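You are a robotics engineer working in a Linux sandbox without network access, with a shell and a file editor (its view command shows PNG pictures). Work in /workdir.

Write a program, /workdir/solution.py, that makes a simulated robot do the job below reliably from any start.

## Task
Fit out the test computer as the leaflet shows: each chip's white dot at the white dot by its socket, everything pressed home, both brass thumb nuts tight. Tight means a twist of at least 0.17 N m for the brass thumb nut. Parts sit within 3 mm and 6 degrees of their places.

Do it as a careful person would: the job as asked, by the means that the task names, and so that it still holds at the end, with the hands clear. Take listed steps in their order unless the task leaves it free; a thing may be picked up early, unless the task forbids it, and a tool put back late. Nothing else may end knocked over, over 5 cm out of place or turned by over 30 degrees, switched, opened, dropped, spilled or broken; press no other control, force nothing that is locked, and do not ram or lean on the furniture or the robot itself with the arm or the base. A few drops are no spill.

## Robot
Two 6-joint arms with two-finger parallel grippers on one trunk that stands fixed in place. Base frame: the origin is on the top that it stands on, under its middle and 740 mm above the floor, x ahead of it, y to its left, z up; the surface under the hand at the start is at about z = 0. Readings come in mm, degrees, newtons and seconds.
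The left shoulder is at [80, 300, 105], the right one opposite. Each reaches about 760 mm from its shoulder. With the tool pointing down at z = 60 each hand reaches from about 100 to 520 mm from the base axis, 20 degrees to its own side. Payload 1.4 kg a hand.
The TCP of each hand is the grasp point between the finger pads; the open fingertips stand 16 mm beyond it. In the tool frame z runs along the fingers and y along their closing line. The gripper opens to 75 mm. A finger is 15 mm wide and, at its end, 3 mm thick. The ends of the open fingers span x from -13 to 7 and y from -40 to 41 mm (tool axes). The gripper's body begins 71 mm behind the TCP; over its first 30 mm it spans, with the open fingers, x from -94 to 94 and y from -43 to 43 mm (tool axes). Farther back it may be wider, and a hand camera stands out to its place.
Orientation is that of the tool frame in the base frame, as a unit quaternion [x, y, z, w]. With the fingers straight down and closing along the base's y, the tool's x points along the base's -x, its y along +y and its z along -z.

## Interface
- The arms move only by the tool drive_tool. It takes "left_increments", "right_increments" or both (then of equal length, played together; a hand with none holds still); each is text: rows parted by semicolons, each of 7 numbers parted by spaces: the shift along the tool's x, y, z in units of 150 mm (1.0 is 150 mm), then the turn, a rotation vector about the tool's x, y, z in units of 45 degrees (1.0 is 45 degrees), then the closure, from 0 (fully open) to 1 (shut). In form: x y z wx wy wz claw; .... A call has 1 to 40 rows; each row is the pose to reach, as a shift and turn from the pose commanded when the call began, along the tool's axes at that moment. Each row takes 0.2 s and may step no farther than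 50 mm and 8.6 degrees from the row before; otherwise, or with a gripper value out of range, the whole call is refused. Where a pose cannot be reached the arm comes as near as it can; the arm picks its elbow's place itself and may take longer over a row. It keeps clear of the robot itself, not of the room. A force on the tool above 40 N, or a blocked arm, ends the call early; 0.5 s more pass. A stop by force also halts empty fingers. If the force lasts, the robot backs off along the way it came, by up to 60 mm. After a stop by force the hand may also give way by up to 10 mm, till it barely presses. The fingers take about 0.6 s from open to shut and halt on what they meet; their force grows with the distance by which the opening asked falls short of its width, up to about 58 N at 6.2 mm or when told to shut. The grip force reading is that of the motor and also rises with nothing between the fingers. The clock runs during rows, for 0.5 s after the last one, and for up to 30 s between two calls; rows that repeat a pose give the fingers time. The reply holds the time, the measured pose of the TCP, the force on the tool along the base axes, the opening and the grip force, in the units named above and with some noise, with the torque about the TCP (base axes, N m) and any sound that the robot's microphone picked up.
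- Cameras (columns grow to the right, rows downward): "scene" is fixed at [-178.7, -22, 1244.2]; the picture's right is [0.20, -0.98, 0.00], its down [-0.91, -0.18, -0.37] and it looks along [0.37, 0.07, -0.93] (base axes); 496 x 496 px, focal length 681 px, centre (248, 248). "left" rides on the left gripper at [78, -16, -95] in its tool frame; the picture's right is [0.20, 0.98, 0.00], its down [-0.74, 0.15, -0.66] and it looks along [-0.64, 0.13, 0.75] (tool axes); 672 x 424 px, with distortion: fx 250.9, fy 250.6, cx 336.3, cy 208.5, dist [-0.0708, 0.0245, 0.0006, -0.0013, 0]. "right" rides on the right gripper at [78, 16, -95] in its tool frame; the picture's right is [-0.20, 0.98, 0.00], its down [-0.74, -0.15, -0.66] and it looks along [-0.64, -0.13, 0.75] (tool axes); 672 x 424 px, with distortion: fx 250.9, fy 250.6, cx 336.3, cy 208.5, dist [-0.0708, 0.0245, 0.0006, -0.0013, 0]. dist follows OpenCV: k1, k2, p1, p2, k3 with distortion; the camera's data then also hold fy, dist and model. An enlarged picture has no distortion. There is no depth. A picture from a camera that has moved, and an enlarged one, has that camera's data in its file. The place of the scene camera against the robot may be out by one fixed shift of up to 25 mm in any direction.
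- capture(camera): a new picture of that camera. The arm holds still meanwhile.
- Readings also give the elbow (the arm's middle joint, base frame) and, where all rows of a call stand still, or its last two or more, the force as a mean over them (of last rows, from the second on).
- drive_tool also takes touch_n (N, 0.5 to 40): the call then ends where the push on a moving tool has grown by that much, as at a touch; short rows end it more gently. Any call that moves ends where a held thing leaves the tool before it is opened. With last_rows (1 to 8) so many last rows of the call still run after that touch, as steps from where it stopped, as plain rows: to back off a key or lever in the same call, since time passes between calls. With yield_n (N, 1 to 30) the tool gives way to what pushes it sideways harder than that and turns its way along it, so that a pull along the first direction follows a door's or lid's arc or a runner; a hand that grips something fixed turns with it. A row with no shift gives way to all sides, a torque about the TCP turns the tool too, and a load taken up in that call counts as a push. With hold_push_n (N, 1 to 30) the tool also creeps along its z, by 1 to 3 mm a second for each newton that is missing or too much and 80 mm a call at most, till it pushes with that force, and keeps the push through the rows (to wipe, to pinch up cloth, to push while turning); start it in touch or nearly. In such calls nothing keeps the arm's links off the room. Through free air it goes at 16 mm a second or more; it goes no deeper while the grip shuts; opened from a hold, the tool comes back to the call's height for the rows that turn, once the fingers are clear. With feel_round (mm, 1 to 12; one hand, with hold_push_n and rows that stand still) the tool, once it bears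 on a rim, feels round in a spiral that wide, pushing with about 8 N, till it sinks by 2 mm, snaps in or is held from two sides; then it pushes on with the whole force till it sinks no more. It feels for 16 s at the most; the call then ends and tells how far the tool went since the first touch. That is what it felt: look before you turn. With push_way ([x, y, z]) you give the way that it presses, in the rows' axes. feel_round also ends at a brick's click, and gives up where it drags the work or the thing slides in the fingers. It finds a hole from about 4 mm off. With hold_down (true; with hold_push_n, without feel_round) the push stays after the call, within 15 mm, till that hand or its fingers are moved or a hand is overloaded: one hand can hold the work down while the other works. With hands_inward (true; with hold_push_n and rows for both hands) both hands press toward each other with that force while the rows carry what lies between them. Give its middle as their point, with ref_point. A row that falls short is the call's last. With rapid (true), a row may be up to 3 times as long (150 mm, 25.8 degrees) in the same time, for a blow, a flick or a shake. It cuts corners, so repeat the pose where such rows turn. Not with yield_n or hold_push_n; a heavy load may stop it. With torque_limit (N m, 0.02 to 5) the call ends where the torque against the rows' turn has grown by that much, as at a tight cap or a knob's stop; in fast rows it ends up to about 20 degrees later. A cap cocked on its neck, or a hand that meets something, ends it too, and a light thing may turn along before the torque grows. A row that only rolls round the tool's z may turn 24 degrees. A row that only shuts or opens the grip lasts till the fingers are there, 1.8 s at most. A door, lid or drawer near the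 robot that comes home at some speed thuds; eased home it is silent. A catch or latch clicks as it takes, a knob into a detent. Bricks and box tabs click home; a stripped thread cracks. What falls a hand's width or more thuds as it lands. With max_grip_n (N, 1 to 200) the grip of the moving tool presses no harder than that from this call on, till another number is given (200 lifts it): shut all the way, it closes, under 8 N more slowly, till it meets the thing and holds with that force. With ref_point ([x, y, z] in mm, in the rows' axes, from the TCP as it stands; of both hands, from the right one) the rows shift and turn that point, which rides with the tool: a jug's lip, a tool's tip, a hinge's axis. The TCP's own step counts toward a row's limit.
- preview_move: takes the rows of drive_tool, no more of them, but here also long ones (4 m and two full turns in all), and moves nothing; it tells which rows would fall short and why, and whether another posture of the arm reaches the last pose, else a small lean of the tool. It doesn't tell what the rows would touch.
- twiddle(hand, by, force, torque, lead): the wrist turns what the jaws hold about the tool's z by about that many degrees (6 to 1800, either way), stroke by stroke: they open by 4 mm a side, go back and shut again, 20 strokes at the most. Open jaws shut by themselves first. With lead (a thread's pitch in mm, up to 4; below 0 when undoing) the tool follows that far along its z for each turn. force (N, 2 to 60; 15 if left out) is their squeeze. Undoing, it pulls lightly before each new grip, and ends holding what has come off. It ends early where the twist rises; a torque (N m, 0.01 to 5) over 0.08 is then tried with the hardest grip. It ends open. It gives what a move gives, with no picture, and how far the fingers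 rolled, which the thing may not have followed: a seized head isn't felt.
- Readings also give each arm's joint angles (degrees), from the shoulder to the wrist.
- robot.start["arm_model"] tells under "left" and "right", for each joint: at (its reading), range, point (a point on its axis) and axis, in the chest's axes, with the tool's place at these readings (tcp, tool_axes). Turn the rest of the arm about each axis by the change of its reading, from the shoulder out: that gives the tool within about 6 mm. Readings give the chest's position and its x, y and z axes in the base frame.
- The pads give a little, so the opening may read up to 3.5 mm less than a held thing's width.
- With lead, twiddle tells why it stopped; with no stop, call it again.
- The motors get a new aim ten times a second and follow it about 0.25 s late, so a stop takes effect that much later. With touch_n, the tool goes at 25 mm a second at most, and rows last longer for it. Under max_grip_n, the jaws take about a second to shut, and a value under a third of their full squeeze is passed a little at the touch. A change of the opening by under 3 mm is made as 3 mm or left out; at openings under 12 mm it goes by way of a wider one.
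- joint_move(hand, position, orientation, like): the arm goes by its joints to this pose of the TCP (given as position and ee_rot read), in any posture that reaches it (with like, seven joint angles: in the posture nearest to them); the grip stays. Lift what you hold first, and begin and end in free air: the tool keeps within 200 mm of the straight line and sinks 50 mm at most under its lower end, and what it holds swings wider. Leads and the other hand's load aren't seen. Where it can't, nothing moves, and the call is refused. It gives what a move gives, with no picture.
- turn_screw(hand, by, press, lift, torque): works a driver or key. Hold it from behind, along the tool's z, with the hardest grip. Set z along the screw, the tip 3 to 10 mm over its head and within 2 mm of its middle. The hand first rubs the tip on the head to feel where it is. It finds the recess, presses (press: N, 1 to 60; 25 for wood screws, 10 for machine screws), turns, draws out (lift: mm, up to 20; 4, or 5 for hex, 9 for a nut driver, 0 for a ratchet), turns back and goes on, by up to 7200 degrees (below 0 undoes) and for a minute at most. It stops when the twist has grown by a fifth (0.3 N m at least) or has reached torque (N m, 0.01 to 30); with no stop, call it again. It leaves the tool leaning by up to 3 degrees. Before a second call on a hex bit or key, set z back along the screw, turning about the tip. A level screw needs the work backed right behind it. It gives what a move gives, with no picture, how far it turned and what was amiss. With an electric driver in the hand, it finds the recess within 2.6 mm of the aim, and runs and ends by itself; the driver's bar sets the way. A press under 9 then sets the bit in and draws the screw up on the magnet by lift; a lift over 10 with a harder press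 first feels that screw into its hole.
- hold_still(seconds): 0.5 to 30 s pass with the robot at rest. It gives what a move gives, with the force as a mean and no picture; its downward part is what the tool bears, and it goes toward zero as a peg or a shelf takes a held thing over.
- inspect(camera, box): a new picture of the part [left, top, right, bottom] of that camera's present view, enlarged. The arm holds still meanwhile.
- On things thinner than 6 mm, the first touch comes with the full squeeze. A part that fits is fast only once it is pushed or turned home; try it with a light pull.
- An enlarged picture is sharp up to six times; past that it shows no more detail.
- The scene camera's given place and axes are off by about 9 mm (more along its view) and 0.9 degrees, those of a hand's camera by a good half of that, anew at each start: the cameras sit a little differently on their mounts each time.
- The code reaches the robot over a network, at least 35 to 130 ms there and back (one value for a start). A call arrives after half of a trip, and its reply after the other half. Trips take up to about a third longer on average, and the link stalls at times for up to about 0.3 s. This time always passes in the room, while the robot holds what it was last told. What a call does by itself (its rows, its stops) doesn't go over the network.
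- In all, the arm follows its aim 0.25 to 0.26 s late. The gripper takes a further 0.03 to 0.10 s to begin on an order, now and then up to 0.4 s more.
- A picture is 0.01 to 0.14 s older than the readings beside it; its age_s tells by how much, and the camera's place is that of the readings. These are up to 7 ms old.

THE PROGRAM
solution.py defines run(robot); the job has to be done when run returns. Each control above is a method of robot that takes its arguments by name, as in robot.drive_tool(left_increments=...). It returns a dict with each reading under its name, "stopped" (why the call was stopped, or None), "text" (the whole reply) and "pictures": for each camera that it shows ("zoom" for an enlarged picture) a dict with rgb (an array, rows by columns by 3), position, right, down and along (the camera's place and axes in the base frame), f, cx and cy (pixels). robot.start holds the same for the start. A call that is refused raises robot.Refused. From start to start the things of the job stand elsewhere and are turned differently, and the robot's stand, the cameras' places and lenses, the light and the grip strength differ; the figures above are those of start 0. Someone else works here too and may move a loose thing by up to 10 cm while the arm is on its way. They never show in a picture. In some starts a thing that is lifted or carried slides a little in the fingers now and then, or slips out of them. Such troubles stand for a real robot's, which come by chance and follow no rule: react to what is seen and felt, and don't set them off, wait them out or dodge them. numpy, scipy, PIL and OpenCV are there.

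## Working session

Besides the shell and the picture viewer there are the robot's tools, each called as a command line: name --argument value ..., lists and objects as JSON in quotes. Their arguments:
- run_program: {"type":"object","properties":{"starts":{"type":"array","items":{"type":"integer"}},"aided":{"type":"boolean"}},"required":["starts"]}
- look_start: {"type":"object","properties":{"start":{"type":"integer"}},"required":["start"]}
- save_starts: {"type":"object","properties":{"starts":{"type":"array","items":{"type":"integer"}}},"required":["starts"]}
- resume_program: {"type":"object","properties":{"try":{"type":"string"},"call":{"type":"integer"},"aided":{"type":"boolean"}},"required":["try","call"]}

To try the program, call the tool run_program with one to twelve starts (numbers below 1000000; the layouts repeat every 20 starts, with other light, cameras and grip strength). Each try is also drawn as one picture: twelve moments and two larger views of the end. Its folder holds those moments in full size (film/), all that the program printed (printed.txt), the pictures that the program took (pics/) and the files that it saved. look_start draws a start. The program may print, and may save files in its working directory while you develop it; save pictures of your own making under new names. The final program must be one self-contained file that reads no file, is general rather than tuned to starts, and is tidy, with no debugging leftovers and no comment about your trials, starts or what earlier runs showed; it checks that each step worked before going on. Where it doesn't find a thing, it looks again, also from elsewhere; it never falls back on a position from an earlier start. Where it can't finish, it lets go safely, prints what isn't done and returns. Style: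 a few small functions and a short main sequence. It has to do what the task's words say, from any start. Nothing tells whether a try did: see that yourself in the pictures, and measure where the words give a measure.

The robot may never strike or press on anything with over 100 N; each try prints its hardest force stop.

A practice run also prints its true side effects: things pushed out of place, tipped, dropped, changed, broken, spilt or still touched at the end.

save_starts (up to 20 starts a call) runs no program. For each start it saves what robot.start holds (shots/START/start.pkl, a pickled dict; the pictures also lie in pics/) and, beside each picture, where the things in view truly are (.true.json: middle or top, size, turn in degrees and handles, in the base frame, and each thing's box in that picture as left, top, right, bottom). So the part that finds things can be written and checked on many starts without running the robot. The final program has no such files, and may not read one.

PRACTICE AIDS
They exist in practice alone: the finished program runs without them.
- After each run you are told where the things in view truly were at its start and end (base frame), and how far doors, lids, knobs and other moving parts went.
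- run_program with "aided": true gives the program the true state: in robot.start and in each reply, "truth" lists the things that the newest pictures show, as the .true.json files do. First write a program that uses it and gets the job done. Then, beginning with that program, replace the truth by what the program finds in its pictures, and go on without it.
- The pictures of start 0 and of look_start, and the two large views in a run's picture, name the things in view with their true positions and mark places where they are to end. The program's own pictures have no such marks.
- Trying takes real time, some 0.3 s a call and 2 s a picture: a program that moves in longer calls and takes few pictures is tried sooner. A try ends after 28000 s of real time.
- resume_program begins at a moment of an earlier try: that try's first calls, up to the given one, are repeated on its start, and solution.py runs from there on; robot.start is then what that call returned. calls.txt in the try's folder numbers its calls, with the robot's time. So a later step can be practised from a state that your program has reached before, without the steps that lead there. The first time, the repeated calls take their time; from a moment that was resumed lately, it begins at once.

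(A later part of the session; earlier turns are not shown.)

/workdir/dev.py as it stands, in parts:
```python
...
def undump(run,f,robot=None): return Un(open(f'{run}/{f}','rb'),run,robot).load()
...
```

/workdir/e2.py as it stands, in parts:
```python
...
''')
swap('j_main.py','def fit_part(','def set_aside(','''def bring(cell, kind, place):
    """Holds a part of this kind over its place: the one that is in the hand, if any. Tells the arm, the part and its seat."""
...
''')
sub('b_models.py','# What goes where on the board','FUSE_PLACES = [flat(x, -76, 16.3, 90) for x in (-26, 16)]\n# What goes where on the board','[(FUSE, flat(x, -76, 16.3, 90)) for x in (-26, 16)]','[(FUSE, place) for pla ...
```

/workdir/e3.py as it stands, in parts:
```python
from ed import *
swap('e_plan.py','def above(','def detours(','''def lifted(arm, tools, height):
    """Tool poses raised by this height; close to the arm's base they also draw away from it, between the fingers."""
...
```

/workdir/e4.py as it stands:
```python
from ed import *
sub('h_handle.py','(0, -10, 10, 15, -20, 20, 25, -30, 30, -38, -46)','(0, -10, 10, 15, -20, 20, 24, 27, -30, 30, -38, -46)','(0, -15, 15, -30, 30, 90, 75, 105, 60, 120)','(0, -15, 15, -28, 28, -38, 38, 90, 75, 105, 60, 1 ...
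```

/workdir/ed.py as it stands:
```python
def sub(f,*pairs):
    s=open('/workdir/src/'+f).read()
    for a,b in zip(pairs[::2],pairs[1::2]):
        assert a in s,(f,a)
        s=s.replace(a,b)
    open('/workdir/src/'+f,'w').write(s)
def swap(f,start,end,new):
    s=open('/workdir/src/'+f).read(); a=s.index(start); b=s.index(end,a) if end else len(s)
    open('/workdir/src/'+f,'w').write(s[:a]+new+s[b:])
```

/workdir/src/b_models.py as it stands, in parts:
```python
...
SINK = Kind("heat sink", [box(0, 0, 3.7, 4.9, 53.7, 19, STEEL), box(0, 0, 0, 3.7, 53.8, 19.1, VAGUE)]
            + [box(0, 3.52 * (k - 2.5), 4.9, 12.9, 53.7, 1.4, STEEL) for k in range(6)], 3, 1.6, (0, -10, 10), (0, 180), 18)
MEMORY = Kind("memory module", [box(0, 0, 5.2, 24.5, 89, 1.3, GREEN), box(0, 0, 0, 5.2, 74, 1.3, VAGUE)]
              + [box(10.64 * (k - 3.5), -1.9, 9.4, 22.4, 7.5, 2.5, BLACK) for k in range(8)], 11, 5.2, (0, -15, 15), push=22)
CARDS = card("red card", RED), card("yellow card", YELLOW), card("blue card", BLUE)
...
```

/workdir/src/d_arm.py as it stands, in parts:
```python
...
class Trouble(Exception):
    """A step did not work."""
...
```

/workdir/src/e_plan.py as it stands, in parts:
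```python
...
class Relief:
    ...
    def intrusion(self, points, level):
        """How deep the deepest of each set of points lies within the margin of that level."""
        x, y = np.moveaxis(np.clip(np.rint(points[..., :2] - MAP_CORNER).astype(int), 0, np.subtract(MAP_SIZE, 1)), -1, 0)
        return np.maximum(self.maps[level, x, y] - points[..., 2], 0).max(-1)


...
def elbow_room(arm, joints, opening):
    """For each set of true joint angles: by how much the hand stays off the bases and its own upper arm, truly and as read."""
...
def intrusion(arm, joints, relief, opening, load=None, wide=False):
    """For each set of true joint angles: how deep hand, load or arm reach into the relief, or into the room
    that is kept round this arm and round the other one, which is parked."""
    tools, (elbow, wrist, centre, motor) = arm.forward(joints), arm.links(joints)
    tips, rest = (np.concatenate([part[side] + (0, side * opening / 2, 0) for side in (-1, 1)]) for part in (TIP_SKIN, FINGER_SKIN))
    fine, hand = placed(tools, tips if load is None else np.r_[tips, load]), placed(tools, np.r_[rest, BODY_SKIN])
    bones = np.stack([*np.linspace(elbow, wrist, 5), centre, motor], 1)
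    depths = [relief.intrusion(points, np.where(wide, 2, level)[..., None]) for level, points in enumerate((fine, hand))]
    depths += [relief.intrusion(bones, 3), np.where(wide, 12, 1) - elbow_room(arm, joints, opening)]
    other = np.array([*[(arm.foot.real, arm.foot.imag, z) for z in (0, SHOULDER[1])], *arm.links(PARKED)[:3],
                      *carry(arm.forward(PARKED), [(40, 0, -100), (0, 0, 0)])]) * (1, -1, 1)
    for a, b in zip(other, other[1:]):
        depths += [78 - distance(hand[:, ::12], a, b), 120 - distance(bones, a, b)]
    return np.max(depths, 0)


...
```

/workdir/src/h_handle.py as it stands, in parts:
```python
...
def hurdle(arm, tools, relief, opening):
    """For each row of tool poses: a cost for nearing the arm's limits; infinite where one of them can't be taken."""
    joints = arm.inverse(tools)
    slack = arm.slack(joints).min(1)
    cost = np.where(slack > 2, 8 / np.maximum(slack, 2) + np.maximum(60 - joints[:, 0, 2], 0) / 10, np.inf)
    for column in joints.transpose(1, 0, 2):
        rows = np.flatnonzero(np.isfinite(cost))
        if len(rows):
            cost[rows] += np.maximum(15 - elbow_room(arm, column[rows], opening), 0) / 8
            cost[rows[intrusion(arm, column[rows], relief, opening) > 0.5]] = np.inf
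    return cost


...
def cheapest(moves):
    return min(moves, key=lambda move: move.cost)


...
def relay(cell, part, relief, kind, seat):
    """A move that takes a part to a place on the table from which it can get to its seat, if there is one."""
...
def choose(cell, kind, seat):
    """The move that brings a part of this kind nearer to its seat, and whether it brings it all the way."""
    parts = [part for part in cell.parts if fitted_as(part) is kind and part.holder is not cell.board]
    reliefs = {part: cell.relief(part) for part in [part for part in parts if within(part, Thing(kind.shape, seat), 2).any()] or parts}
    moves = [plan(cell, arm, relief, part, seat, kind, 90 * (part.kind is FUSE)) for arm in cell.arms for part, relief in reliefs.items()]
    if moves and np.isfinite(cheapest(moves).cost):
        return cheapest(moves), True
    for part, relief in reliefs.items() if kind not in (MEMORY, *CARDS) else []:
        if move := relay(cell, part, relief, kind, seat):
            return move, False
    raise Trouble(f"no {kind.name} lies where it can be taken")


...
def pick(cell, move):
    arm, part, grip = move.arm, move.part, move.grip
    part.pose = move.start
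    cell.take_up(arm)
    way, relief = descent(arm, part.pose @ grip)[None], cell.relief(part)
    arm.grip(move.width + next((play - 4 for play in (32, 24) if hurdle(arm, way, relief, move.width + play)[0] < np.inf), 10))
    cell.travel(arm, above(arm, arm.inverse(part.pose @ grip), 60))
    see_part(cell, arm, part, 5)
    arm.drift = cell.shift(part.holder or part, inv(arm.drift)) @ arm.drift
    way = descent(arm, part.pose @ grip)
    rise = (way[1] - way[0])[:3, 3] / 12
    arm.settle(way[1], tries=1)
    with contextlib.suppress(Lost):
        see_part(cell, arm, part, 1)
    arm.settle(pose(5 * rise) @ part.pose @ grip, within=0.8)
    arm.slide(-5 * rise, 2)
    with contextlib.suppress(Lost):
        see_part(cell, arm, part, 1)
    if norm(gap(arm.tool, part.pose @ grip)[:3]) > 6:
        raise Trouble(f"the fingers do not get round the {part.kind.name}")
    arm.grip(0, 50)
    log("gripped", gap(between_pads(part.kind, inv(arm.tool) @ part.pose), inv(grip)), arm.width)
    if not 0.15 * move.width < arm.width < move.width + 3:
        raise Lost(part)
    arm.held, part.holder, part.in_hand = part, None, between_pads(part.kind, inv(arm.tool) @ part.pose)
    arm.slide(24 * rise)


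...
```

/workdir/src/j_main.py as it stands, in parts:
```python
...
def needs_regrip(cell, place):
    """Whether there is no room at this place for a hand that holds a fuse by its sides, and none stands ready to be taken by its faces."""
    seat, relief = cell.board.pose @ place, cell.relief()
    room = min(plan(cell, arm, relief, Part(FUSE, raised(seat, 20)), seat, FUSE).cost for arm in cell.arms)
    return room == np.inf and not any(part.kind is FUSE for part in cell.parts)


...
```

```bash
cd /workdir; cat > e5.py <<'E'
from ed import *
sub('e_plan.py','''    depths = [relief.intrusion(points, np.where(wide, 2, level)[..., None]) for level, points in enumerate((fine, hand))]
    depths += [relief.intrusion(bones, 3), np.where(wide, 12, 1) - elbow_room(arm, joints, opening)]
''','''    depths = [5 * relief.intrusion(fine, np.where(wide, 2, 0)[..., None]), relief.intrusion(hand, np.where(wide, 2, 1)[..., None]),
              relief.intrusion(bones, 3), np.where(wide, 12, 1) - elbow_room(arm, joints, opening)]
''','''    that is kept round this arm and round the other one, which is parked."""''','''    that is kept round this arm and round the other one, which is parked. Fingertips and load count five times."""''')
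sub('h_handle.py','''            cost[rows] += np.maximum(15 - elbow_room(arm, column[rows], opening), 0) / 8
            cost[rows[intrusion(arm, column[rows], relief, opening) > 0.5]] = np.inf
''','''            depth = intrusion(arm, column[rows], relief, opening)
            cost[rows] += np.where(depth > 3, np.inf, 2 * depth) + np.maximum(15 - elbow_room(arm, column[rows], opening), 0) / 8
''','''a cost for nearing the arm's limits; infinite''','''a cost for nearing things or the arm's limits; infinite''',
'''    if moves and np.isfinite(cheapest(moves).cost):
        return cheapest(moves), True
    for part, relief in reliefs.items() if kind not in (MEMORY, *CARDS) else []:
        if move := relay(cell, part, relief, kind, seat):
            return move, False
    raise Trouble(f"no {kind.name} lies where it can be taken")
''','''    direct = min([move.cost for move in moves], default=np.inf)
    for part, relief in reliefs.items() if direct > 14 and kind not in (MEMORY, *CARDS) else []:
        if (move := relay(cell, part, relief, kind, seat)) and move.cost < direct:
            return move, False
    if direct == np.inf:
        raise Trouble(f"no {kind.name} lies where it can be taken")
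    return cheapest(moves), True
''','hurdle(arm, way, relief, move.width + play)[0] < np.inf), 10)','hurdle(arm, way, relief, move.width + play)[0] < 2), 10)')
sub('j_main.py','return room == np.inf and','return room > 18 and')
sub('b_models.py','3, 1.6, (0, -10, 10), (0, 180), 18)','3, 1.6, (0, -10, 10, -19, 19), (0, 180), 18)')
E
python e5.py; (M=5 N=8 python feas.py '040_*' > f1.txt 2>&1 &) ; M=5 N=8 timeout 560 python feas.py '041_*' > f2.txt 2>&1; sleep 5; cat f1.txt f2.txt
```

```text
040_start0 fus:l5/-38/-10 fus:l16/30*(r6,127)>l4/-38/-0 hea:l1/-0 4s
040_start1 fus:l7/-38/-10(r261,9) fus:l11/-0>l3/-38/-0 hea:l7/-30*>l1/-0 8s
040_start10 fus:l5/-38/-10 fus:FAIL hea:l6/20(r2,113) 1s
040_start12 fus:l5/24/-10 fus:l17/-30*>l4/-30/-0 hea:l5/-30>l1/-0 10s
040_start14 fus:l7/-20/-10(r222,11) fus:l8/15/20 hea:l3/-10 1s
040_start16 fus:l10/20/30 fus:FAIL hea:l3/-10 1s
040_start7 fus:r4/-30/-0 fus:l11/30/30(r9,147) hea:l1/-0 2s
040_start8 fus:l11/24>l7/-10/-10 fus:l12/-30*>l5/-0/-0 hea:l1/-0 4s
041_start10 fus:l5/-38/-10 fus:FAIL hea:l5/20(r3,113) 2s
041_start11 fus:l27/20*(r3,134)>l5/-38/-10 fus:l34/20*(r-2,92)>l4/-30/-0 hea:l3/-10 6s
041_start13 fus:r4/-38/-0 fus:l4/-38/-0 hea:l1/-0 3s
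041_start15 fus:l9/-10/-10(r240,9) fus:l13/-38*>l6/-0/-0 hea:l10/30(r4,109) 3s
041_start16 fus:r9/-30/-30 fus:l11/30/30 hea:l3/-10 2s
041_start17 fus:l4/30/-10 fus:l4/-38/-0 hea:l1/-0 2s
041_start19 fus:lodgeTrue4>l4/-0*/-0 fus:l4/-38/10 hea:l1/-0 2s
041_start2 fus:l5/24/-10 fus:l18/15>l9/15/20 hea:l1/-0 3s
041_start3 fus:l8/-10/-10(r241,11) fus:l11/20*>l3/-38/-0 hea:l1/-0 4s
041_start4 fus:l7/-10/-10 fus:l9/10/10(r10,201) hea:l7/-20*>l1/-0 5s
041_start5 fus:l5/30/-10 fus:l9/-30/-30 hea:l2/-10 2s
041_start9 fus:l14/30*(r5,133)>l4/30/-10 fus:l27/10*>l4/-38/-0 hea:l1/-0 6s
```

run_program --starts '[19,11,15,0,9,10]' --aided true

```text
start 19: the program ran to its end; ended at 658 s after 347 calls; force stops 0; side effects: none; picture: runs/055_start19/film.png
truly, at the start (base frame, mm): card clamp bar middle [427.0, 225.0, 4.0], turned -14.0 degrees; processor chip middle [73.0, 457.0, 16.0], turned -88.0 degrees; video chip middle [162.0, 500.0, 16.0], turned 92.0 degrees; test rom chip middle [71.0, 531.0, 16.0], turned 92.0 degrees; test rom chip middle [116.0, 525.0, 16.0], turned -88.0 degrees; clock chip middle [118.0, 457.0, 18.0], turned -88.0 degrees; heat sink middle [304.0, 540.0, 6.0], turned -97.0 degrees; blade fuse middle [372.0, 481.0, 3.0], turned -97.0 degrees; blade fuse middle [110.0, 624.0, 3.0], turned -1.0 degrees; memory module middle [124.0, 62.0, 20.0], turned -100.0 degrees; memory module middle [152.0, 57.0, 20.0], turned -100.0 degrees; memory module middle [179.0, 52.0, 20.0], turned -100.0 degrees; memory module middle [207.0, 47.0, 20.0], turned -100.0 degrees; blue plug-in card middle [276.0, 36.0, 41.0], turned -100.0 degrees; yellow plug-in card middle [309.0, 30.0, 41.0], turned -100.0 degrees; red plug-in card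 middle [242.0, 41.0, 41.0], turned -100.0 degrees
truly, at the end (base frame, mm): card clamp bar middle [427.0, 225.0, 4.0], turned -14.0 degrees; processor chip middle [227.0, 368.0, 20.0], turned -90.0 degrees; video chip middle [227.0, 296.0, 20.0], turned -90.0 degrees; test rom chip middle [227.0, 234.0, 20.0], turned -90.0 degrees; test rom chip middle [227.0, 183.0, 20.0], turned -90.0 degrees; clock chip middle [187.0, 372.0, 23.0], turned -90.0 degrees; heat sink middle [304.0, 540.0, 6.0], turned -97.0 degrees; blade fuse middle [198.0, 264.0, 21.0], turned -90.0 degrees; blade fuse middle [110.0, 624.0, 3.0], turned -1.0 degrees; memory module middle [124.0, 62.0, 20.0], turned -100.0 degrees; memory module middle [152.0, 57.0, 20.0], turned -100.0 degrees; memory module middle [179.0, 52.0, 20.0], turned -100.0 degrees; memory module middle [207.0, 47.0, 20.0], turned -100.0 degrees; blue plug-in card middle [276.0, 36.0, 41.0], turned -100.0 degrees; yellow plug-in card middle [309.0, 30.0, 41.0], turned -100.0 degrees; red plug-in card middle [242.0, 41.0, 41.0], turned -100.0 degrees
stopped the fuse can't be fitted
steps done 5
calls 347 robot s 658 real 431 (in calls 287) cpu 86

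start 11: the program ran to its end; ended at 944 s after 471 calls; force stops 0; side effects: none; picture: runs/055_start11/film.png
truly, at the start (base frame, mm): card clamp bar middle [83.0, 100.0, 4.0], turned 127.0 degrees; processor chip middle [172.0, 376.0, 16.0], turned -83.0 degrees; video chip middle [257.0, 427.0, 16.0], turned 97.0 degrees; test rom chip middle [164.0, 449.0, 16.0], turned 97.0 degrees; test rom chip middle [209.0, 448.0, 16.0], turned -83.0 degrees; clock chip middle [217.0, 380.0, 18.0], turned -83.0 degrees; heat sink middle [413.0, 299.0, 6.0], turned -165.0 degrees; blade fuse middle [-23.0, 412.0, 3.0], turned -52.0 degrees; blade fuse middle [126.0, 233.0, 3.0], turned 89.0 degrees; memory module middle [167.0, -54.0, 20.0], turned -108.0 degrees; memory module middle [194.0, -63.0, 20.0], turned -108.0 degrees; memory module middle [221.0, -71.0, 20.0], turned -108.0 degrees; memory module middle [247.0, -80.0, 20.0], turned -108.0 degrees; blue plug-in card middle [314.0, -101.0, 41.0], turned -108.0 degrees; yellow plug-in card middle [346.0, -111.0, 41.0], turned -108.0 degrees; red plug-in card middle [281.0, -91.0, 41.0], turned -108.0 degrees
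truly, at the end (base frame, mm): card clamp bar middle [83.0, 100.0, 4.0], turned 127.0 degrees; video chip middle [227.0, 196.0, 20.0], turned -90.0 degrees; test rom chip middle [227.0, 134.0, 20.0], turned -90.0 degrees; test rom chip middle [227.0, 83.0, 20.0], turned -90.0 degrees; heat sink middle [413.0, 299.0, 6.0], turned -165.0 degrees; blade fuse middle [191.0, 513.0, 3.0], turned 150.0 degrees; blade fuse middle [189.0, 205.0, 26.0], turned -90.0 degrees; memory module middle [167.0, -55.0, 20.0], turned -108.0 degrees; memory module middle [194.0, -63.0, 20.0], turned -108.0 degrees; memory module middle [221.0, -71.0, 20.0], turned -108.0 degrees; memory module middle [247.0, -80.0, 20.0], turned -108.0 degrees; blue plug-in card middle [314.0, -101.0, 41.0], turned -108.0 degrees; yellow plug-in card middle [346.0, -111.0, 41.0], turned -108.0 degrees; red plug-in card middle [281.0, -91.0, 41.0], turned -108.0 degrees; brass thumb nut middle [403.0, 111.0, 7.0], turned -23.0 degrees; brass thumb nut middle [429.0, 1.0, 7.0], turned -70.0 degrees
stopped the fuse can't be fitted
steps done 6
calls 471 robot s 944 real 604 (in calls 415) cpu 131

start 15: the program ran to its end; ended at 929 s after 489 calls; force stops 0; side effects: none; picture: runs/055_start15/film.png
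truly, at the start (base frame, mm): card clamp bar middle [151.0, 489.0, 4.0], turned -139.0 degrees; processor chip middle [245.0, 593.0, 16.0], turned -106.0 degrees; video chip middle [343.0, 607.0, 16.0], turned 74.0 degrees; test rom chip middle [265.0, 664.0, 16.0], turned 74.0 degrees; test rom chip middle [307.0, 645.0, 16.0], turned -106.0 degrees; clock chip middle [288.0, 580.0, 18.0], turned -106.0 degrees; heat sink middle [137.0, 336.0, 6.0], turned 92.0 degrees; blade fuse middle [474.0, 453.0, 3.0], turned 146.0 degrees; blade fuse middle [415.0, 595.0, 9.0], turned 28.0 degrees; memory module middle [108.0, 87.0, 20.0], turned -95.0 degrees; memory module middle [136.0, 85.0, 20.0], turned -95.0 degrees; memory module middle [163.0, 82.0, 20.0], turned -95.0 degrees; memory module middle [191.0, 80.0, 20.0], turned -95.0 degrees; blue plug-in card middle [261.0, 74.0, 41.0], turned -95.0 degrees; yellow plug-in card middle [295.0, 71.0, 41.0], turned -95.0 degrees; red plug-in card middle [227.0, 77.0, 41.0], turned -95.0 degrees
truly, at the end (base frame, mm): card clamp bar middle [151.0, 489.0, 4.0], turned -139.0 degrees; processor chip middle [277.0, 418.0, 20.0], turned -90.0 degrees; test rom chip middle [277.0, 233.0, 20.0], turned -90.0 degrees; test rom chip middle [277.0, 284.0, 20.0], turned -90.0 degrees; clock chip middle [237.0, 422.0, 23.0], turned -90.0 degrees; heat sink middle [277.0, 346.0, 29.0], turned -90.0 degrees; blade fuse middle [239.0, 314.0, 26.0], turned -90.0 degrees; blade fuse middle [239.0, 356.0, 26.0], turned -90.0 degrees; memory module middle [108.0, 87.0, 20.0], turned -95.0 degrees; memory module middle [136.0, 85.0, 20.0], turned -95.0 degrees; memory module middle [163.0, 82.0, 20.0], turned -95.0 degrees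; memory module middle [191.0, 80.0, 20.0], turned -95.0 degrees; blue plug-in card middle [261.0, 74.0, 41.0], turned -95.0 degrees; yellow plug-in card middle [295.0, 71.0, 41.0], turned -95.0 degrees; red plug-in card middle [227.0, 77.0, 41.0], turned -95.0 degrees; brass thumb nut middle [414.0, 161.0, 7.0], turned 139.0 degrees
stopped the heat sink can't be fitted
steps done 7
calls 489 robot s 929 real 577 (in calls 399) cpu 122

start 0: the program ran to its end; ended at 1119 s after 588 calls; force stops 2, the hardest at 41 N; side effects: none; picture: runs/055_start0/film.png
truly, at the start (base frame, mm): card clamp bar middle [471.0, 128.0, 4.0], turned -160.0 degrees; processor chip middle [260.0, 240.0, 16.0], turned -68.0 degrees; video chip middle [328.0, 312.0, 16.0], turned 112.0 degrees; test rom chip middle [232.0, 308.0, 16.0], turned 112.0 degrees; test rom chip middle [276.0, 319.0, 16.0], turned -68.0 degrees; clock chip middle [338.0, 227.0, 9.0], turned 161.0 degrees; heat sink middle [466.0, 234.0, 6.0], turned -108.0 degrees; blade fuse middle [135.0, 266.0, 3.0], turned -176.0 degrees; blade fuse middle [367.0, 178.0, 3.0], turned -164.0 degrees; memory module middle [184.0, -258.0, 20.0], turned -79.0 degrees; memory module middle [211.0, -252.0, 20.0], turned -79.0 degrees; memory module middle [239.0, -247.0, 20.0], turned -79.0 degrees; memory module middle [266.0, -242.0, 20.0], turned -79.0 degrees; blue plug-in card middle [335.0, -229.0, 41.0], turned -79.0 degrees; yellow plug-in card middle [368.0, -222.0, 41.0], turned -79.0 degrees; red plug-in card middle [301.0, -235.0, 41.0], turned -79.0 degrees
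truly, at the end (base frame, mm): card clamp bar middle [471.0, 128.0, 4.0], turned -160.0 degrees; processor chip middle [278.0, 118.0, 20.0], turned -90.0 degrees; video chip middle [277.0, 46.0, 20.0], turned -90.0 degrees; test rom chip middle [277.0, -67.0, 20.0], turned -90.0 degrees; test rom chip middle [277.0, -16.0, 20.0], turned -90.0 degrees; clock chip middle [238.0, 122.0, 23.0], turned -90.0 degrees; heat sink middle [466.0, 234.0, 6.0], turned -108.0 degrees; blade fuse middle [135.0, 266.0, 3.0], turned -176.0 degrees; blade fuse middle [239.0, 56.0, 26.0], turned 90.0 degrees; memory module middle [184.0, -258.0, 20.0], turned -79.0 degrees; memory module middle [211.0, -252.0, 20.0], turned -79.0 degrees; memory module middle [239.0, -247.0, 20.0], turned -79.0 degrees; memory module middle [266.0, -242.0, 20.0], turned -79.0 degrees; blue plug-in card middle [335.0, -229.0, 41.0], turned -79.0 degrees; yellow plug-in card middle [368.0, -222.0, 41.0], turned -79.0 degrees; red plug-in card middle [301.0, -235.0, 41.0], turned -79.0 degrees
stopped the fuse can't be fitted
steps done 6
calls 588 robot s 1119 real 717 (in calls 522) cpu 135

start 9: the program ran to its end; ended at 570 s after 294 calls; force stops 0; side effects: none; picture: runs/055_start9/film.png
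truly, at the start (base frame, mm): card clamp bar middle [466.0, 159.0, 4.0], turned 174.0 degrees; processor chip middle [240.0, 222.0, 16.0], turned -90.0 degrees; video chip middle [330.0, 263.0, 16.0], turned 90.0 degrees; test rom chip middle [240.0, 296.0, 16.0], turned 90.0 degrees; test rom chip middle [285.0, 289.0, 16.0], turned -90.0 degrees; clock chip middle [285.0, 221.0, 18.0], turned -90.0 degrees; heat sink middle [340.0, 380.0, 6.0], turned 10.0 degrees; blade fuse middle [363.0, 181.0, 3.0], turned -69.0 degrees; memory module middle [208.0, -200.0, 20.0], turned -102.0 degrees; memory module middle [235.0, -206.0, 20.0], turned -102.0 degrees; memory module middle [262.0, -211.0, 20.0], turned -102.0 degrees; blue plug-in card middle [331.0, -225.0, 41.0], turned -102.0 degrees; yellow plug-in card middle [364.0, -232.0, 41.0], turned -102.0 degrees; red plug-in card middle [297.0, -219.0, 41.0], turned -102.0 degrees; brass thumb nut middle [456.0, -41.0, 7.0], turned 53.0 degrees; brass thumb nut middle [453.0, -93.0, 7.0], turned -10.0 degrees
truly, at the end (base frame, mm): card clamp bar middle [466.0, 159.0, 4.0], turned 174.0 degrees; processor chip middle [277.0, 118.0, 20.0], turned -90.0 degrees; video chip middle [277.0, 46.0, 20.0], turned -90.0 degrees; clock chip middle [237.0, 122.0, 23.0], turned -90.0 degrees; heat sink middle [340.0, 380.0, 6.0], turned 10.0 degrees; blade fuse middle [129.0, 319.0, 3.0], turned 87.0 degrees; blade fuse middle [363.0, 181.0, 3.0], turned -69.0 degrees; memory module middle [208.0, -200.0, 20.0], turned -102.0 degrees; memory module middle [235.0, -206.0, 20.0], turned -102.0 degrees; memory module middle [262.0, -211.0, 20.0], turned -102.0 degrees; blue plug-in card middle [331.0, -225.0, 41.0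], turned -102.0 degrees; yellow plug-in card middle [364.0, -232.0, 41.0], turned -102.0 degrees; red plug-in card middle [297.0, -219.0, 41.0], turned -102.0 degrees; brass thumb nut middle [456.0, -41.0, 7.0], turned 53.0 degrees; chip holder middle [315.0, 255.0, 8.0], turned -90.0 degrees; card holder middle [276.0, -214.0, 11.0], turned -102.0 degrees
stopped the fuse can't be fitted
steps done 5
calls 294 robot s 570 real 395 (in calls 244) cpu 88

start 10: the program ran to its end; ended at 684 s after 380 calls; force stops 0; side effects: none; picture: runs/055_start10/film.png
truly, at the start (base frame, mm): card clamp bar middle [467.0, 375.0, 4.0], turned 6.0 degrees; processor chip middle [123.0, 545.0, 16.0], turned -96.0 degrees; video chip middle [217.0, 575.0, 16.0], turned 84.0 degrees; test rom chip middle [131.0, 618.0, 16.0], turned 84.0 degrees; test rom chip middle [175.0, 606.0, 16.0], turned -96.0 degrees; clock chip middle [168.0, 539.0, 18.0], turned -96.0 degrees; heat sink middle [132.0, 379.0, 6.0], turned 172.0 degrees; blade fuse middle [134.0, 691.0, 3.0], turned -45.0 degrees; blade fuse middle [227.0, 492.0, 4.0], turned -166.0 degrees; memory module middle [181.0, 64.0, 20.0], turned -86.0 degrees; memory module middle [209.0, 66.0, 20.0], turned -86.0 degrees; memory module middle [237.0, 68.0, 20.0], turned -86.0 degrees; memory module middle [265.0, 71.0, 20.0], turned -86.0 degrees; blue plug-in card middle [334.0, 76.0, 41.0], turned -86.0 degrees; yellow plug-in card middle [368.0, 78.0, 41.0], turned -86.0 degrees; red plug-in card middle [301.0, 73.0, 41.0], turned -86.0 degrees
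truly, at the end (base frame, mm): card clamp bar middle [467.0, 375.0, 4.0], turned 6.0 degrees; processor chip middle [277.0, 418.0, 20.0], turned -90.0 degrees; video chip middle [277.0, 346.0, 20.0], turned -90.0 degrees; test rom chip middle [277.0, 284.0, 20.0], turned -90.0 degrees; clock chip middle [237.0, 422.0, 23.0], turned -90.0 degrees; heat sink middle [132.0, 379.0, 6.0], turned 172.0 degrees; blade fuse middle [239.0, 356.0, 26.0], turned -90.0 degrees; blade fuse middle [245.0, 489.0, 3.0], turned -167.0 degrees; memory module middle [181.0, 64.0, 20.0], turned -86.0 degrees; memory module middle [209.0, 66.0, 20.0], turned -86.0 degrees; memory module middle [237.0, 68.0, 20.0], turned -86.0 degrees; memory module middle [265.0, 71.0, 20.0], turned -86.0 degrees; blue plug-in card middle [334.0, 76.0, 41.0], turned -86.0 degrees; yellow plug-in card middle [368.0, 78.0, 41.0], turned -86.0 degrees; red plug-in card middle [301.0, 73.0, 41.0], turned -86.0 degrees; brass thumb nut middle [450.0, 245.0, 7.0], turned -74.0 degrees
stopped the fuse can't be fitted
steps done 6
calls 380 robot s 684 real 459 (in calls 301) cpu 98
```

```bash
cd /workdir; python summ.py '055_*' | cut -c1-900 | grep -v "#[0-4] .* s0.[0-9]([0-9.]*)$"
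```

```text
== 055_start0
241 #4 clock R t-38 NOROUTE@243 !!@243 Trouble('there is no clear way') R t-38 NOROUTE@246 !!@246 Trouble('there is no clear way') R t-38 NOROUTE@249 !!@249 Trouble('there is no clear way') R t-38 NOROUTE@252 !!@252 Trouble('there is no clear way') L(relay) t-0 L t-0... s0.7(0.83) s1.5(0.85) s-0.1(0.86)
309 #5 fuse L t-38 SLID stood8 SLID.. SLID p20=3.8 p27=2.9.... p20=7.7 p27=7.8.... p20=7.8 p27=8.2....... p20=8.9 p27=8.5....... p20=9.3 <stopped in row 13 (left hand):@470> p27=7.3....... !!@508 Trouble("the fuse can't be lined up") <stopped in row 1 (left hand): @513> look look look L t15 stood-11. SLID. p20=-0.9 s0.2(0.69)
566 #6 fuse L(relay) t30 <None@573> !!@574 Trouble('the fingers do not get round the fuse') !!@576 Trouble('no fuse lies where it can be taken') !!@578 Trouble('no fuse lies where it can be taken') !!@580 Trouble('no fuse lies where it can be taken') !!@582 Trouble('no fuse lies where it can be taken') !!@584 Trouble('no fuse lies where it can be taken')
== 055_start10
120 #0 proce L t-0.. s0.5(0.85) s-0.1(0.84)
149 #1 video L t-0... s-0.1(1.00) s-0.1(1.00)
276 #5 fuse L t-38 stood7 SLID.. p20=1.3 p27=-0.3 s1.7(0.90) !!@320 Trouble('the fuse is not home') L t-0.. p20=-2.2 s-0.7(0.86)
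343 #6 fuse L t15 !!@352 Lost('the fuse is not where it was') look look look look !!@368 Trouble('no fuse lies where it can be taken') !!@370 Trouble('no fuse lies where it can be taken') !!@372 Trouble('no fuse lies where it can be taken') !!@374 Trouble('no fuse lies where it can be taken') !!@376 Trouble('no fuse lies where it can be taken')
== 055_start11
105 #0 proce L t-0... s0.7(0.89) s-0.2(0.78)
276 #5 fuse L(relay) t20 L t-38 SLID stood5.. p20=1.2 p27=0.2 s0.8(0.92)
336 #6 fuse L(relay) t15 NOROUTE@348 !!@348 Trouble('there is no clear way') NOROUTE@349 SLID. SLID...... !!@385 Trouble("the fuse can't be lined up") L t-30 !!@402 Lost('the fuse is not where it was') look look L t-30 !!@421 Lost('the fuse is not where it was') look look L(relay) t-30 !!@440 Lost('the fuse is not where it was') look look L(relay) t-30 !!@459 Lost('the fuse is not where it was') look look
== 055_start15
95 #0 proce L t-0... s0.4(0.91) s-0.2(0.93)
262 #5 fuse L t-38 SLID stood8. SLID.. p20=-1.2 s0.3(0.93)
309 #6 fuse L(relay) t-38 !!@318 Lost('the fuse is not where it was') look look L(relay) t-20 L t-38 SLID stood-2.. p20=-0.8 s0.8(0.88)
381 #7 heat L t30 <None@385> !!@385 Trouble('the hand met something') L(relay) t30 <None@398> !!@399 Trouble('the fingers do not get round the heat sink') L(relay) t30 <None@407> !!@407 Trouble('the hand met something') L(relay) t30 <None@418> !!@419 Trouble('the fingers do not get round the heat sink') L(relay) t30 <None@427> !!@427 Trouble('the hand met something') L(relay) t30 <None@437> L t-0... s0.4(0.77) s2.4(0.84) s2.0(0.84) !!@485 Trouble('the heat sink is not home')
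== 055_start19
274 #5 fuse L t-38 stood-13.... p2=4.1 s-0.3(0.11) s0.1(0.04) s0.0(0.00) s0.0(0.00) !!@326 Lost('the fuse is not where it was') look look !!@335 Trouble('no fuse lies where it can be taken') !!@337 Trouble('no fuse lies where it can be taken') !!@339 Trouble('no fuse lies where it can be taken') !!@341 Trouble('no fuse lies where it can be taken') !!@343 Trouble('no fuse lies where it can be taken')
== 055_start9
254 #5 fuse L(relay) t30 <None@260> !!@260 Trouble('the hand met something') L(relay) t30 <None@266> !!@266 Trouble('the hand met something') L(relay) t30 <None@272> !!@272 Trouble('the hand met something') L(relay) t30 <None@278> !!@278 Trouble('the hand met something') L(relay) t30 <None@284> !!@284 Trouble('the hand met something') L(relay) t30 <None@290> !!@290 Trouble('the hand met something')
```

```bash
cd /workdir; for s in 0 9 15; do grep -B3 REPLY runs/055_start$s/log.txt | grep -v held | cut -c1-260 | tail -22 | head -12; echo; done
```

```text
 469    899 pushed 20 9.303359163076031 [ 1.94  2.26  9.23  0.02 -1.95 -0.6 ] [-8.5 -2.1 17. ]
 470    903   REPLY drive_tool {} | stopped in row 13 (left hand): the force on the tool passed its limit at 41 N (the readings are from after the stop); the commanded pose is now the measured one | left joints allow a turn about the tool's z of: [180.0, -60.0
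--
 513    976   REPLY drive_tool {'max_grip_n': 200} | stopped in row 1 (left hand): the force on the tool passed its limit at 40 N (the readings are from after the stop); the commanded pose is now the measured one | left joints allow a turn about the tool's z o
--
 566   1070 MOVE fuse left False 16.486594441364844 [142.95 272.78  -0.27  -0.12  -0.51 -86.42] tilt 29.999999999999996 [ 9.24  3.54 16.66]
 569   1077    fit#357 sight fuse 0.57 n=142 [-5.5  4.9 -1.  -0.1 -0.1 -0.6] 0.2s
 571   1080    fit#358 sight fuse 0.75 n=171 [ 1.5 -1.6  0.3  0.  -0.1  0.5] 0.2s
 573   1083   REPLY drive_tool {} | None | left hand out of reach, approached as far as the arm can: row 3 (row 3: the arm would meet the robot's body; short by 4.0 mm and 0.0 degrees) / left joints allow a turn about the tool's z of: [0.0, -100.0] / stops so 

 259    503    fit#192 sight fuse 0.82 n=122 [ 1.1 -0.2 -2.6 -0.1 -0.1 -0.2] 0.3s
 260    504   REPLY drive_tool {} | None | left hand out of reach, approached as far as the arm can: row 1 (row 1: the arm would meet the robot's body; short by 4.0 mm and 1.0 degrees) / left joints allow a turn about the tool's z of: [0.0, -110.0]
 260    504 TROUBLE Trouble('the hand met something')
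 262    508 MOVE fuse left False 18.30982901307919 [150.48 316.6   -0.17  -0.     0.06 174.19] tilt 29.999999999999996 [-3.26 -3.09 16.66]
 265    514    fit#193 sight fuse 0.76 n=196 [ 0.2 -0.1 -0.4  0.  -0.2 -0.3] 0.8s
 266    515   REPLY drive_tool {} | None | left hand out of reach, approached as far as the arm can: row 2 (row 2: the arm would meet the robot's body; short by 6.0 mm and 0.0 degrees) / left joints allow a turn about the tool's z of: [0.0, -120.0]
 266    515 TROUBLE Trouble('the hand met something')
 268    520 MOVE fuse left False 17.51515972725895 [150.73 316.49  -0.17  -0.     0.06 173.87] tilt 29.999999999999996 [-3.26 -3.09 16.66]
 271    525    fit#194 sight fuse 0.77 n=196 [-0.2 -0.2 -0.4  0.  -0.2  0. ] 0.7s
 272    526   REPLY drive_tool {} | None | left hand out of reach, approached as far as the arm can: row 2 (row 2: the arm would meet the robot's body; short by 6.0 mm and 0.0 degrees) / left joints allow a turn about the tool's z of: [0.0, -120.0]
 272    526 TROUBLE Trouble('the hand met something')
 274    531 MOVE fuse left False 22.997088962569705 [150.49 316.29  -0.17  -0.     0.06 173.89] tilt 29.999999999999996 [-3.26 -3.09 16.66]

 392    732    fit#241 sight heat sink 0.91 n=537 [ 0.3 -0.2 -1.4  0.1  0.2  0.1] 0.1s
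 398    744   REPLY drive_tool {} | None | left hand out of reach, approached as far as the arm can: row 3 (row 3: the arm would meet the robot's body; short by 5.0 mm and 0.0 degrees) / left joints allow a turn about the tool's z of: [10.0, 0.0]
--
 401    748 MOVE heat sink left False 18.264365657920614 [130.32 334.71  -0.21  -0.25   0.26 -86.65] tilt 29.999999999999996 [-21.9    5.87  19.36]
 404    757    fit#243 sight heat sink 0.96 n=491 [-0.3  0.2  2.4  0.5  0.3  0.3] 0.2s
 406    760    fit#244 sight heat sink 0.91 n=528 [ 0.3 -0.4 -1.6  0.1  0.1 -0.2] 0.1s
 407    761   REPLY drive_tool {} | None | left hand out of reach, approached as far as the arm can: row 4 (row 4: the arm would meet the robot's body; short by 4.0 mm and 1.0 degrees) / left joints allow a turn about the tool's z of: [10.0, 0.0]
--
 409    766 MOVE heat sink left False 18.331182182110243 [129.98 334.89  -0.21  -0.25   0.26 -86.35] tilt 29.999999999999996 [-21.9    5.87  19.36]
 412    774    fit#245 sight heat sink 0.94 n=491 [ 0.6  1.2  4.7  0.2 -0.   0. ] 0.1s
 414    776    fit#246 sight heat sink 0.88 n=527 [-0.1 -1.4 -3.9  0.2  0.3 -0.2] 0.2s
 418    784   REPLY drive_tool {} | None | left hand out of reach, approached as far as the arm can: row 3 (row 3: the arm would meet the robot's body; short by 5.0 mm and 0.0 degrees) / left joints allow a turn about the tool's z of: [10.0, 0.0]
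```

```bash
cd /workdir; grep -h "out of reach" runs/055_start9/log.txt | head -1 | cut -c1-700; cat > t46.py <<'E'
from dev import *
for s in (0,9,15):
    run=f'runs/055_start{s}'; D=undump(run,'drives.pkl'); cell=undump(run,'cell.pkl'); arm=cell.arms[0]; off=arm.offsets.copy(); arm.offsets=np.zeros(6)
    for i,d in enumerate(D):
        if not d['ok'] and d['side']=='left':
            p=D[i-1]; op=45
            print(s,d['n'],'room read/true now',elbow_room(arm,np.array([d['joints'],d['joints']+off]),30).round(0),'before: told,read',elbow_room(arm,np.array([p['told'],p['joints']]),30).round(0),'told-read',(p['told']-p['joints']).round(1),d['joints'].round(0))
E
python t46.py
```

```text
 260    504   REPLY drive_tool {} | None | left hand out of reach, approached as far as the arm can: row 1 (row 1: the arm would meet the robot's body; short by 4.0 mm and 1.0 degrees) / left joints allow a turn about the tool's z of: [0.0, -110.0]
0 470 room read/true now [184. 182.] before: told,read [179. 187.] told-read [-1.5  3.9  2.1 -3.5  0.3 -0.4] [ 48.  15. 104.  62.  97.  52.]
0 513 room read/true now [139. 147.] before: told,read [138. 142.] told-read [-0.1  1.7  1.7 -2.3 -1.1  0.1] [ 79.  11. 118.  52.  90. -67.]
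0 573 room read/true now [9. 7.] before: told,read [9. 9.] told-read [0.  0.3 0.  0.1 0.3 0.1] [ 16.   7. 137.  67.  89.   7.]
9 260 room read/true now [12. 16.] before: told,read [10. 12.] told-read [ 0.2  0.3  1.3 -1.4  0.4  0.1] [-14.   9. 130.  74.  88.   0.]
9 266 room read/true now [13. 17.] before: told,read [40. 36.] told-read [ 0.   0.9 -3.2  2.6 -0.1  0.2] [-14.   9. 130.  73.  88.  -0.]
9 272 room read/true now [12. 16.] before: told,read [40. 35.] told-read [ 0.3  0.5 -2.9  2.  -0.1  0.5] [-14.   9. 130.  74.  89.  -0.]
9 278 room read/true now [12. 16.] before: told,read [40. 36.] told-read [ 0.6  0.7 -2.7  1.8  0.1  0.4] [-14.   9. 130.  74.  88.  -0.]
9 284 room read/true now [12. 16.] before: told,read [40. 35.] told-read [ 0.5  0.9 -3.1  2.1  0.1  0.4] [-14.   8. 130.  74.  88.  -0.]
9 290 room read/true now [12. 16.] before: told,read [41. 36.] told-read [ 0.1  0.9 -2.9  1.8  0.3  0.6] [-14.   8. 130.  74.  88.  -0.]
15 385 room read/true now [5. 6.] before: told,read [17. 18.] told-read [-0.2 -0.   0.3  0.3 -0.3 -0. ] [-71.   1. 136.  71.  80.  16.]
15 398 room read/true now [18. 18.] before: told,read [15. 18.] told-read [ 0.5  0.9  0.7 -0.7  1.3  0.4] [-58.   4. 137.  66.  83.  14.]
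15 407 room read/true now [17. 17.] before: told,read [15. 15.] told-read [-0.2  0.2  0.1 -0.  -0.2 -0.5] [-59.   4. 137.  66.  83.  14.]
15 418 room read/true now [17. 18.] before: told,read [16. 17.] told-read [ 0.7  0.7  0.7 -0.7  0.8  0.9] [-59.   4. 137.  66.  83.  13.]
15 427 room read/true now [17. 18.] before: told,read [17. 17.] told-read [-0.5  0.   0.  -0.  -0.1 -0.3] [-59.   4. 137.  67.  83.  14.]
15 437 room read/true now [17. 18.] before: told,read [16. 17.] told-read [ 0.3  1.2 -0.3  0.1  0.8  0.2] [-59.   4. 138.  65.  83.  14.]
```

```bash
cd /workdir; cat > lg.py <<'E'
import sys,re,glob
run=glob.glob('/workdir/runs/'+sys.argv[1])[0]; a,b=int(sys.argv[2]),int(sys.argv[3]); skip=sys.argv[4].split(',') if len(sys.argv)>4 else []
for l in open(run+'/log.txt'):
    w=l.split()
    if w and w[0].isdigit() and a<=int(w[0])<=b and not any(s in l for s in skip):
        l=re.sub(r'(\d\.\d\d)\d+',r'\1',re.sub(r'\s+',' ',' '.join([w[0]]+w[2:]))).replace('[ ','[').replace('. ',' ').replace('.]',']'); print(l[:200])
E
python lg.py 055_start0 309 400 wipe,held,"see_held"
```

```text
309 fit#197 sight BOARD 0.62 n=468 [-0.3 0.1 0.1 0.1 -0 -0 ] 1.0s
309 fit#198 see_seated clock chip 0.86 n=104 [-0.1 0.1 -0.1 0 -0 -0.2] 0.0s
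309 seen at seat 0.85 -0.05 [-0.13 0.07 -0.06 0.02 -0.03 -0.16]
309 CHECKPOINT
309 STEP 5 fuse
309 MOVE fuse left True 4.91 [372.89 182.06 -0.03 0.19 0.22 -74.99] tilt -38.00 [-4.33 0 17.22]
312 fit#199 sight fuse 0.65 n=160 [2.3 0.1 -3 -0.3 -0.3 0.2] 0.3s
314 fit#200 sight fuse 0.77 n=117 [-0.4 -0.9 0.1 -0.3 0 -0.4] 0.3s
317 fit#201 sight fuse 0.89 n=114 [-0 0.1 0 -1.1 -0.3 -0.4] 0.0s
318 gripped [-1.53 0 -1.22 -0 1.08 0 ] 17.6
321 fit#202 sight BOARD 0.85 n=422 [0.5 0.7 -1.3 0.2 0.1 -0 ] 0.1s
321 SLID 0.59 0.79
338 fit#205 sight BOARD 0.82 n=514 [0.6 0.5 0.2 -0.2 0.1 0.2] 0.2s
338 fit#206 stand_up FUSE 0.63 n=146 [-0.8 -0.7 1.7 -0.7 -0.2 -0.4] 0.3s
338 stood 7.95 [-1.21 -0.08 -1.54 0.57 -2.04 0.39] 0.63 [([308.0, 91.0, 74.0], [64.0, 84.0], -151.0, 4)]
341 fit#207 sight BOARD 0.79 n=628 [-1.2 0.2 -1.1 0 0.3 -0 ] 0.3s
341 SLID 0.54 0.67
341 miss [-2 0.04 -9.35 -0.05 2.94 0.59] in hand [-0 0 0 -0 0 0]
344 fit#210 sight BOARD 0.77 n=626 [0.1 -0 -0.1 0.1 0 0 ] 0.3s
344 miss [0.17 -0.04 -0.35 -0.03 -0.26 -0.02] in hand [0.17 0.01 0.14 0.08 0 0.07]
348 fit#213 sight BOARD 0.76 n=564 [0.9 0.5 -0.4 -0.1 -0 0.2] 0.2s
348 SLID 0.65 0.90
348 pushed 20 3.83 [1.2 0.36 3.67 0.42 -4.58 -0.43] [-1.9 -1.2 3.9]
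351 fit#216 sight BOARD 0.78 n=597 [-0.2 0.1 -0.1 -0 0.1 0 ] 0.2s
351 pushed 27 2.92 [1.24 0.58 2.75 1.03 -5.01 -0.21] [-3.2 0 3.7]
353 fit#219 sight BOARD 0.74 n=612 [-0.4 0.1 0.1 0.1 0.1 0 ] 0.2s
353 miss [-0.46 -1.72 1.2 -1.19 4.06 0.18] in hand [-0.04 0.17 -0.02 0.53 0.09 -0.04]
358 fit#222 sight BOARD 0.82 n=554 [-0.6 -0.6 0.1 -0 -0.2 -0.3] 0.3s
358 miss [-0.96 0.66 -1.92 1.32 -0.24 -0.39] in hand [0.36 -0.01 0.21 -0.68 -0.1 -0.11]
363 fit#225 sight BOARD 0.84 n=585 [0.1 0.2 -0.1 -0 0 0.1] 0.1s
363 miss [1.15 0.29 -0.65 -0.84 -0.53 -0.15] in hand [0.31 0.34 0.27 0.31 0.05 0.13]
365 fit#228 sight BOARD 0.82 n=590 [0.2 0.1 0.1 0 0 0 ] 0.2s
365 miss [-0.07 0.05 -0.72 -0.07 0.14 -0.25] in hand [0.42 0.33 0.28 0.45 0.01 0.18]
369 fit#231 sight BOARD 0.76 n=560 [0.1 0.2 -0.5 -0.1 0.2 0.1] 0.1s
369 pushed 20 7.74 [3.78 1.88 7.64 1.19 -3.04 0.14] [-2.9 -0.8 11 ]
372 fit#234 sight BOARD 0.79 n=535 [-0.1 -0.1 -0.3 0.1 0 0 ] 0.2s
372 pushed 27 7.76 [3.78 1.56 7.65 1.11 -3.14 0.15] [-4 1.5 9.2]
374 fit#237 sight BOARD 0.78 n=606 [0.2 0.5 0.6 0 0 0 ] 0.2s
374 miss [-1.5 0.14 1.34 -0.41 1.66 0.01] in hand [0.25 0.27 0.12 0.38 0.04 0.17]
379 fit#240 sight BOARD 0.84 n=612 [-0.3 -0.8 -0.1 -0 -0.2 -0.3] 0.2s
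379 miss [-0.08 -0.56 -1.81 0.03 -0.13 -0.02] in hand [0.44 0.31 0.19 0.41 -0.03 0.07]
384 fit#243 sight BOARD 0.84 n=605 [-0.6 -0.2 -0.2 -0 0 0.1] 0.2s
384 miss [-0.62 -0.63 -1.11 0.23 0.07 -0.09] in hand [0.07 0.05 0.08 0.06 0.04 0.07]
387 fit#246 sight BOARD 0.81 n=567 [-0.2 -0.3 -0.2 0.1 0 -0.1] 0.2s
387 miss [-0.09 -0.32 -0.92 -0.17 0.23 -0.25] in hand [0.01 0.19 -0.02 0.29 -0.02 0.16]
391 fit#249 sight BOARD 0.79 n=539 [1 0.6 -0.6 0 0.1 0.3] 0.1s
391 pushed 20 7.79 [3.54 3.39 7.69 1.47 -2.83 -0.12] [-6 2.6 13.8]
394 fit#252 sight BOARD 0.80 n=572 [-0.1 0.2 0.1 -0.1 0.1 -0.1] 0.2s
394 pushed 27 8.21 [3.27 2.49 8.11 1.32 -2.8 0.32] [-5.1 0.9 14 ]
396 fit#255 sight BOARD 0.79 n=623 [0.1 0.2 0.5 0 -0 -0 ] 0.2s
396 miss [-2.16 -2.61 1.89 -1.01 2.01 -0.36] in hand [0.35 0.33 0.11 0.18 -0.14 0.2 ]
```

```bash
cd /workdir; python lg.py 055_start0 318 372 fit#,wipe | grep held | cut -c1-70 | awk 'NR%2==0'; python lg.py 055_start0 318 345 | grep wipe | cut -c1-150
```

```text
320 held [-8 3 4] tilt 62 est 61 w 17.6 F [1 -0.6 1 ]
323 held [-8 3 1] tilt 62 est 62 w 18.4 F [0.1 -0.3 0.1]
325 held [-7 4 1] tilt 59 est 60 w 18.4 F [-2.5 2.6 -1.6]
327 held [-7 4 1] tilt 58 est 59 w 18.4 F [-2.9 3.3 -1.7]
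329 held [-7 4 1] tilt 53 est 58 w 18.4 F [-3.4 4.2 -2.2]
331 held [-7 6 0] tilt 37 est 57 w 18.7 F [-2.3 3.3 -2 ]
333 held [-10 9 0] tilt 14 est 57 w 18.7 F [-2.4 3.4 -1.5]
335 held [-11 11 0] tilt 0 est 57 w 18.7 F [-2.7 5.4 -0.7]
337 held [-11 9 -1] tilt 4 est 61 w 17.6 F [0.8 -1.7 0.6]
340 held [-7 2 2] tilt 3 est 0 w 17.6 F [1.8 -0.7 0.8]
343 held [-6 1 3] tilt 0 est 1 w 17.6 F [-0.1 0.1 1.1]
346 held [-8 1 5] tilt 4 est 1 w 17.6 F [-2.4 -0.3 22.5]
349 held [-7 -1 8] tilt 5 est 5 w 17.6 F [-3.2 -0.7 26.1]
352 held [-7 1 3] tilt 4 est 4 w 17.6 F [-1.7 0.4 0.3]
355 held [-6 2 3] tilt 1 est 1 w 17.6 F [-0.8 1.2 1.7]
357 held [-6 1 4] tilt 1 est 1 w 17.6 F [0.5 -0.3 3.6]
360 held [-6 1 3] tilt 2 est 1 w 17.6 F [0 -0.7 2.9]
362 held [-6 2 3] tilt 2 est 1 w 17.6 F [0.2 -1 3.8]
366 held [-7 2 4] tilt 1 est 1 w 17.6 F [-0.9 -2.2 13.1]
368 held [-7 1 3] tilt 3 est 3 w 17.6 F [-2.9 -0.8 11 ]
371 held [-7 2 3] tilt 3 est 3 w 17.6 F [-4 1.5 9.2]
324 wipe 9 [-12.41 -0.95 -21.52] [-2.3 1.7 -1 ] 7.6 18.4 [([306.0, 96.0, 53.0], [46.0, 60.0], -149.0, 60)]
325 wipe 12 [-12.65 -1.03 -19.84] [-2.5 2.6 -1.6] 7.1 18.4 [([306.0, 96.0, 54.0], [47.0, 61.0], -149.0, 59)]
326 wipe 15 [-12.59 -1.1 -17.65] [-2.8 3.5 -2 ] 6.5 18.4 [([306.0, 96.0, 56.0], [49.0, 64.0], -149.0, 59)]
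327 wipe 18 [-12.46 -1.25 -14.16] [-2.9 3.3 -1.7] 6.8 18.4 [([306.0, 95.0, 59.0], [52.0, 67.0], -149.0, 58)]
328 wipe 21 [-12.51 -1.39 -11.56] [-2.4 3.4 -1.1] 7.3 18.4 [([306.0, 95.0, 62.0], [55.0, 70.0], -149.0, 56)]
329 wipe 24 [-12.08 -1.4 -9.16] [-3.4 4.2 -2.2] 7.0 18.4 [([306.0, 95.0, 64.0], [56.0, 72.0], -149.0, 53)]
330 wipe 27 [-11.32 -1.68 -5.96] [-2.8 4.5 -2.7] 6.8 18.4 [([306.0, 95.0, 67.0], [59.0, 75.0], -149.0, 48)]
331 wipe 30 [-8.95 -1.87 -2.26] [-2.3 3.3 -2 ] 6.1 18.7 [([307.0, 94.0, 70.0], [61.0, 79.0], -150.0, 37)]
332 wipe 33 [-4.04 -1.46 0.42] [-0.4 3.2 0 ] 4.4 18.7 [([308.0, 92.0, 72.0], [62.0, 82.0], -150.0, 19)]
333 wipe 36 [-3.27 -1.3 0.81] [-2.4 3.4 -1.5] 4.5 18.7 [([308.0, 92.0, 73.0], [63.0, 82.0], -150.0, 14)]
334 wipe 39 [-1.56 -1.47 1.2 ] [-4.6 5.3 -3.1] 4.7 18.7 [([308.0, 91.0, 73.0], [63.0, 83.0], -150.0, 4)]
335 wipe 42 [-0.57 -1.67 1.69] [-2.7 5.4 -0.7] 4.2 18.7 [([308.0, 91.0, 74.0], [64.0, 83.0], -150.0, 0)]
```

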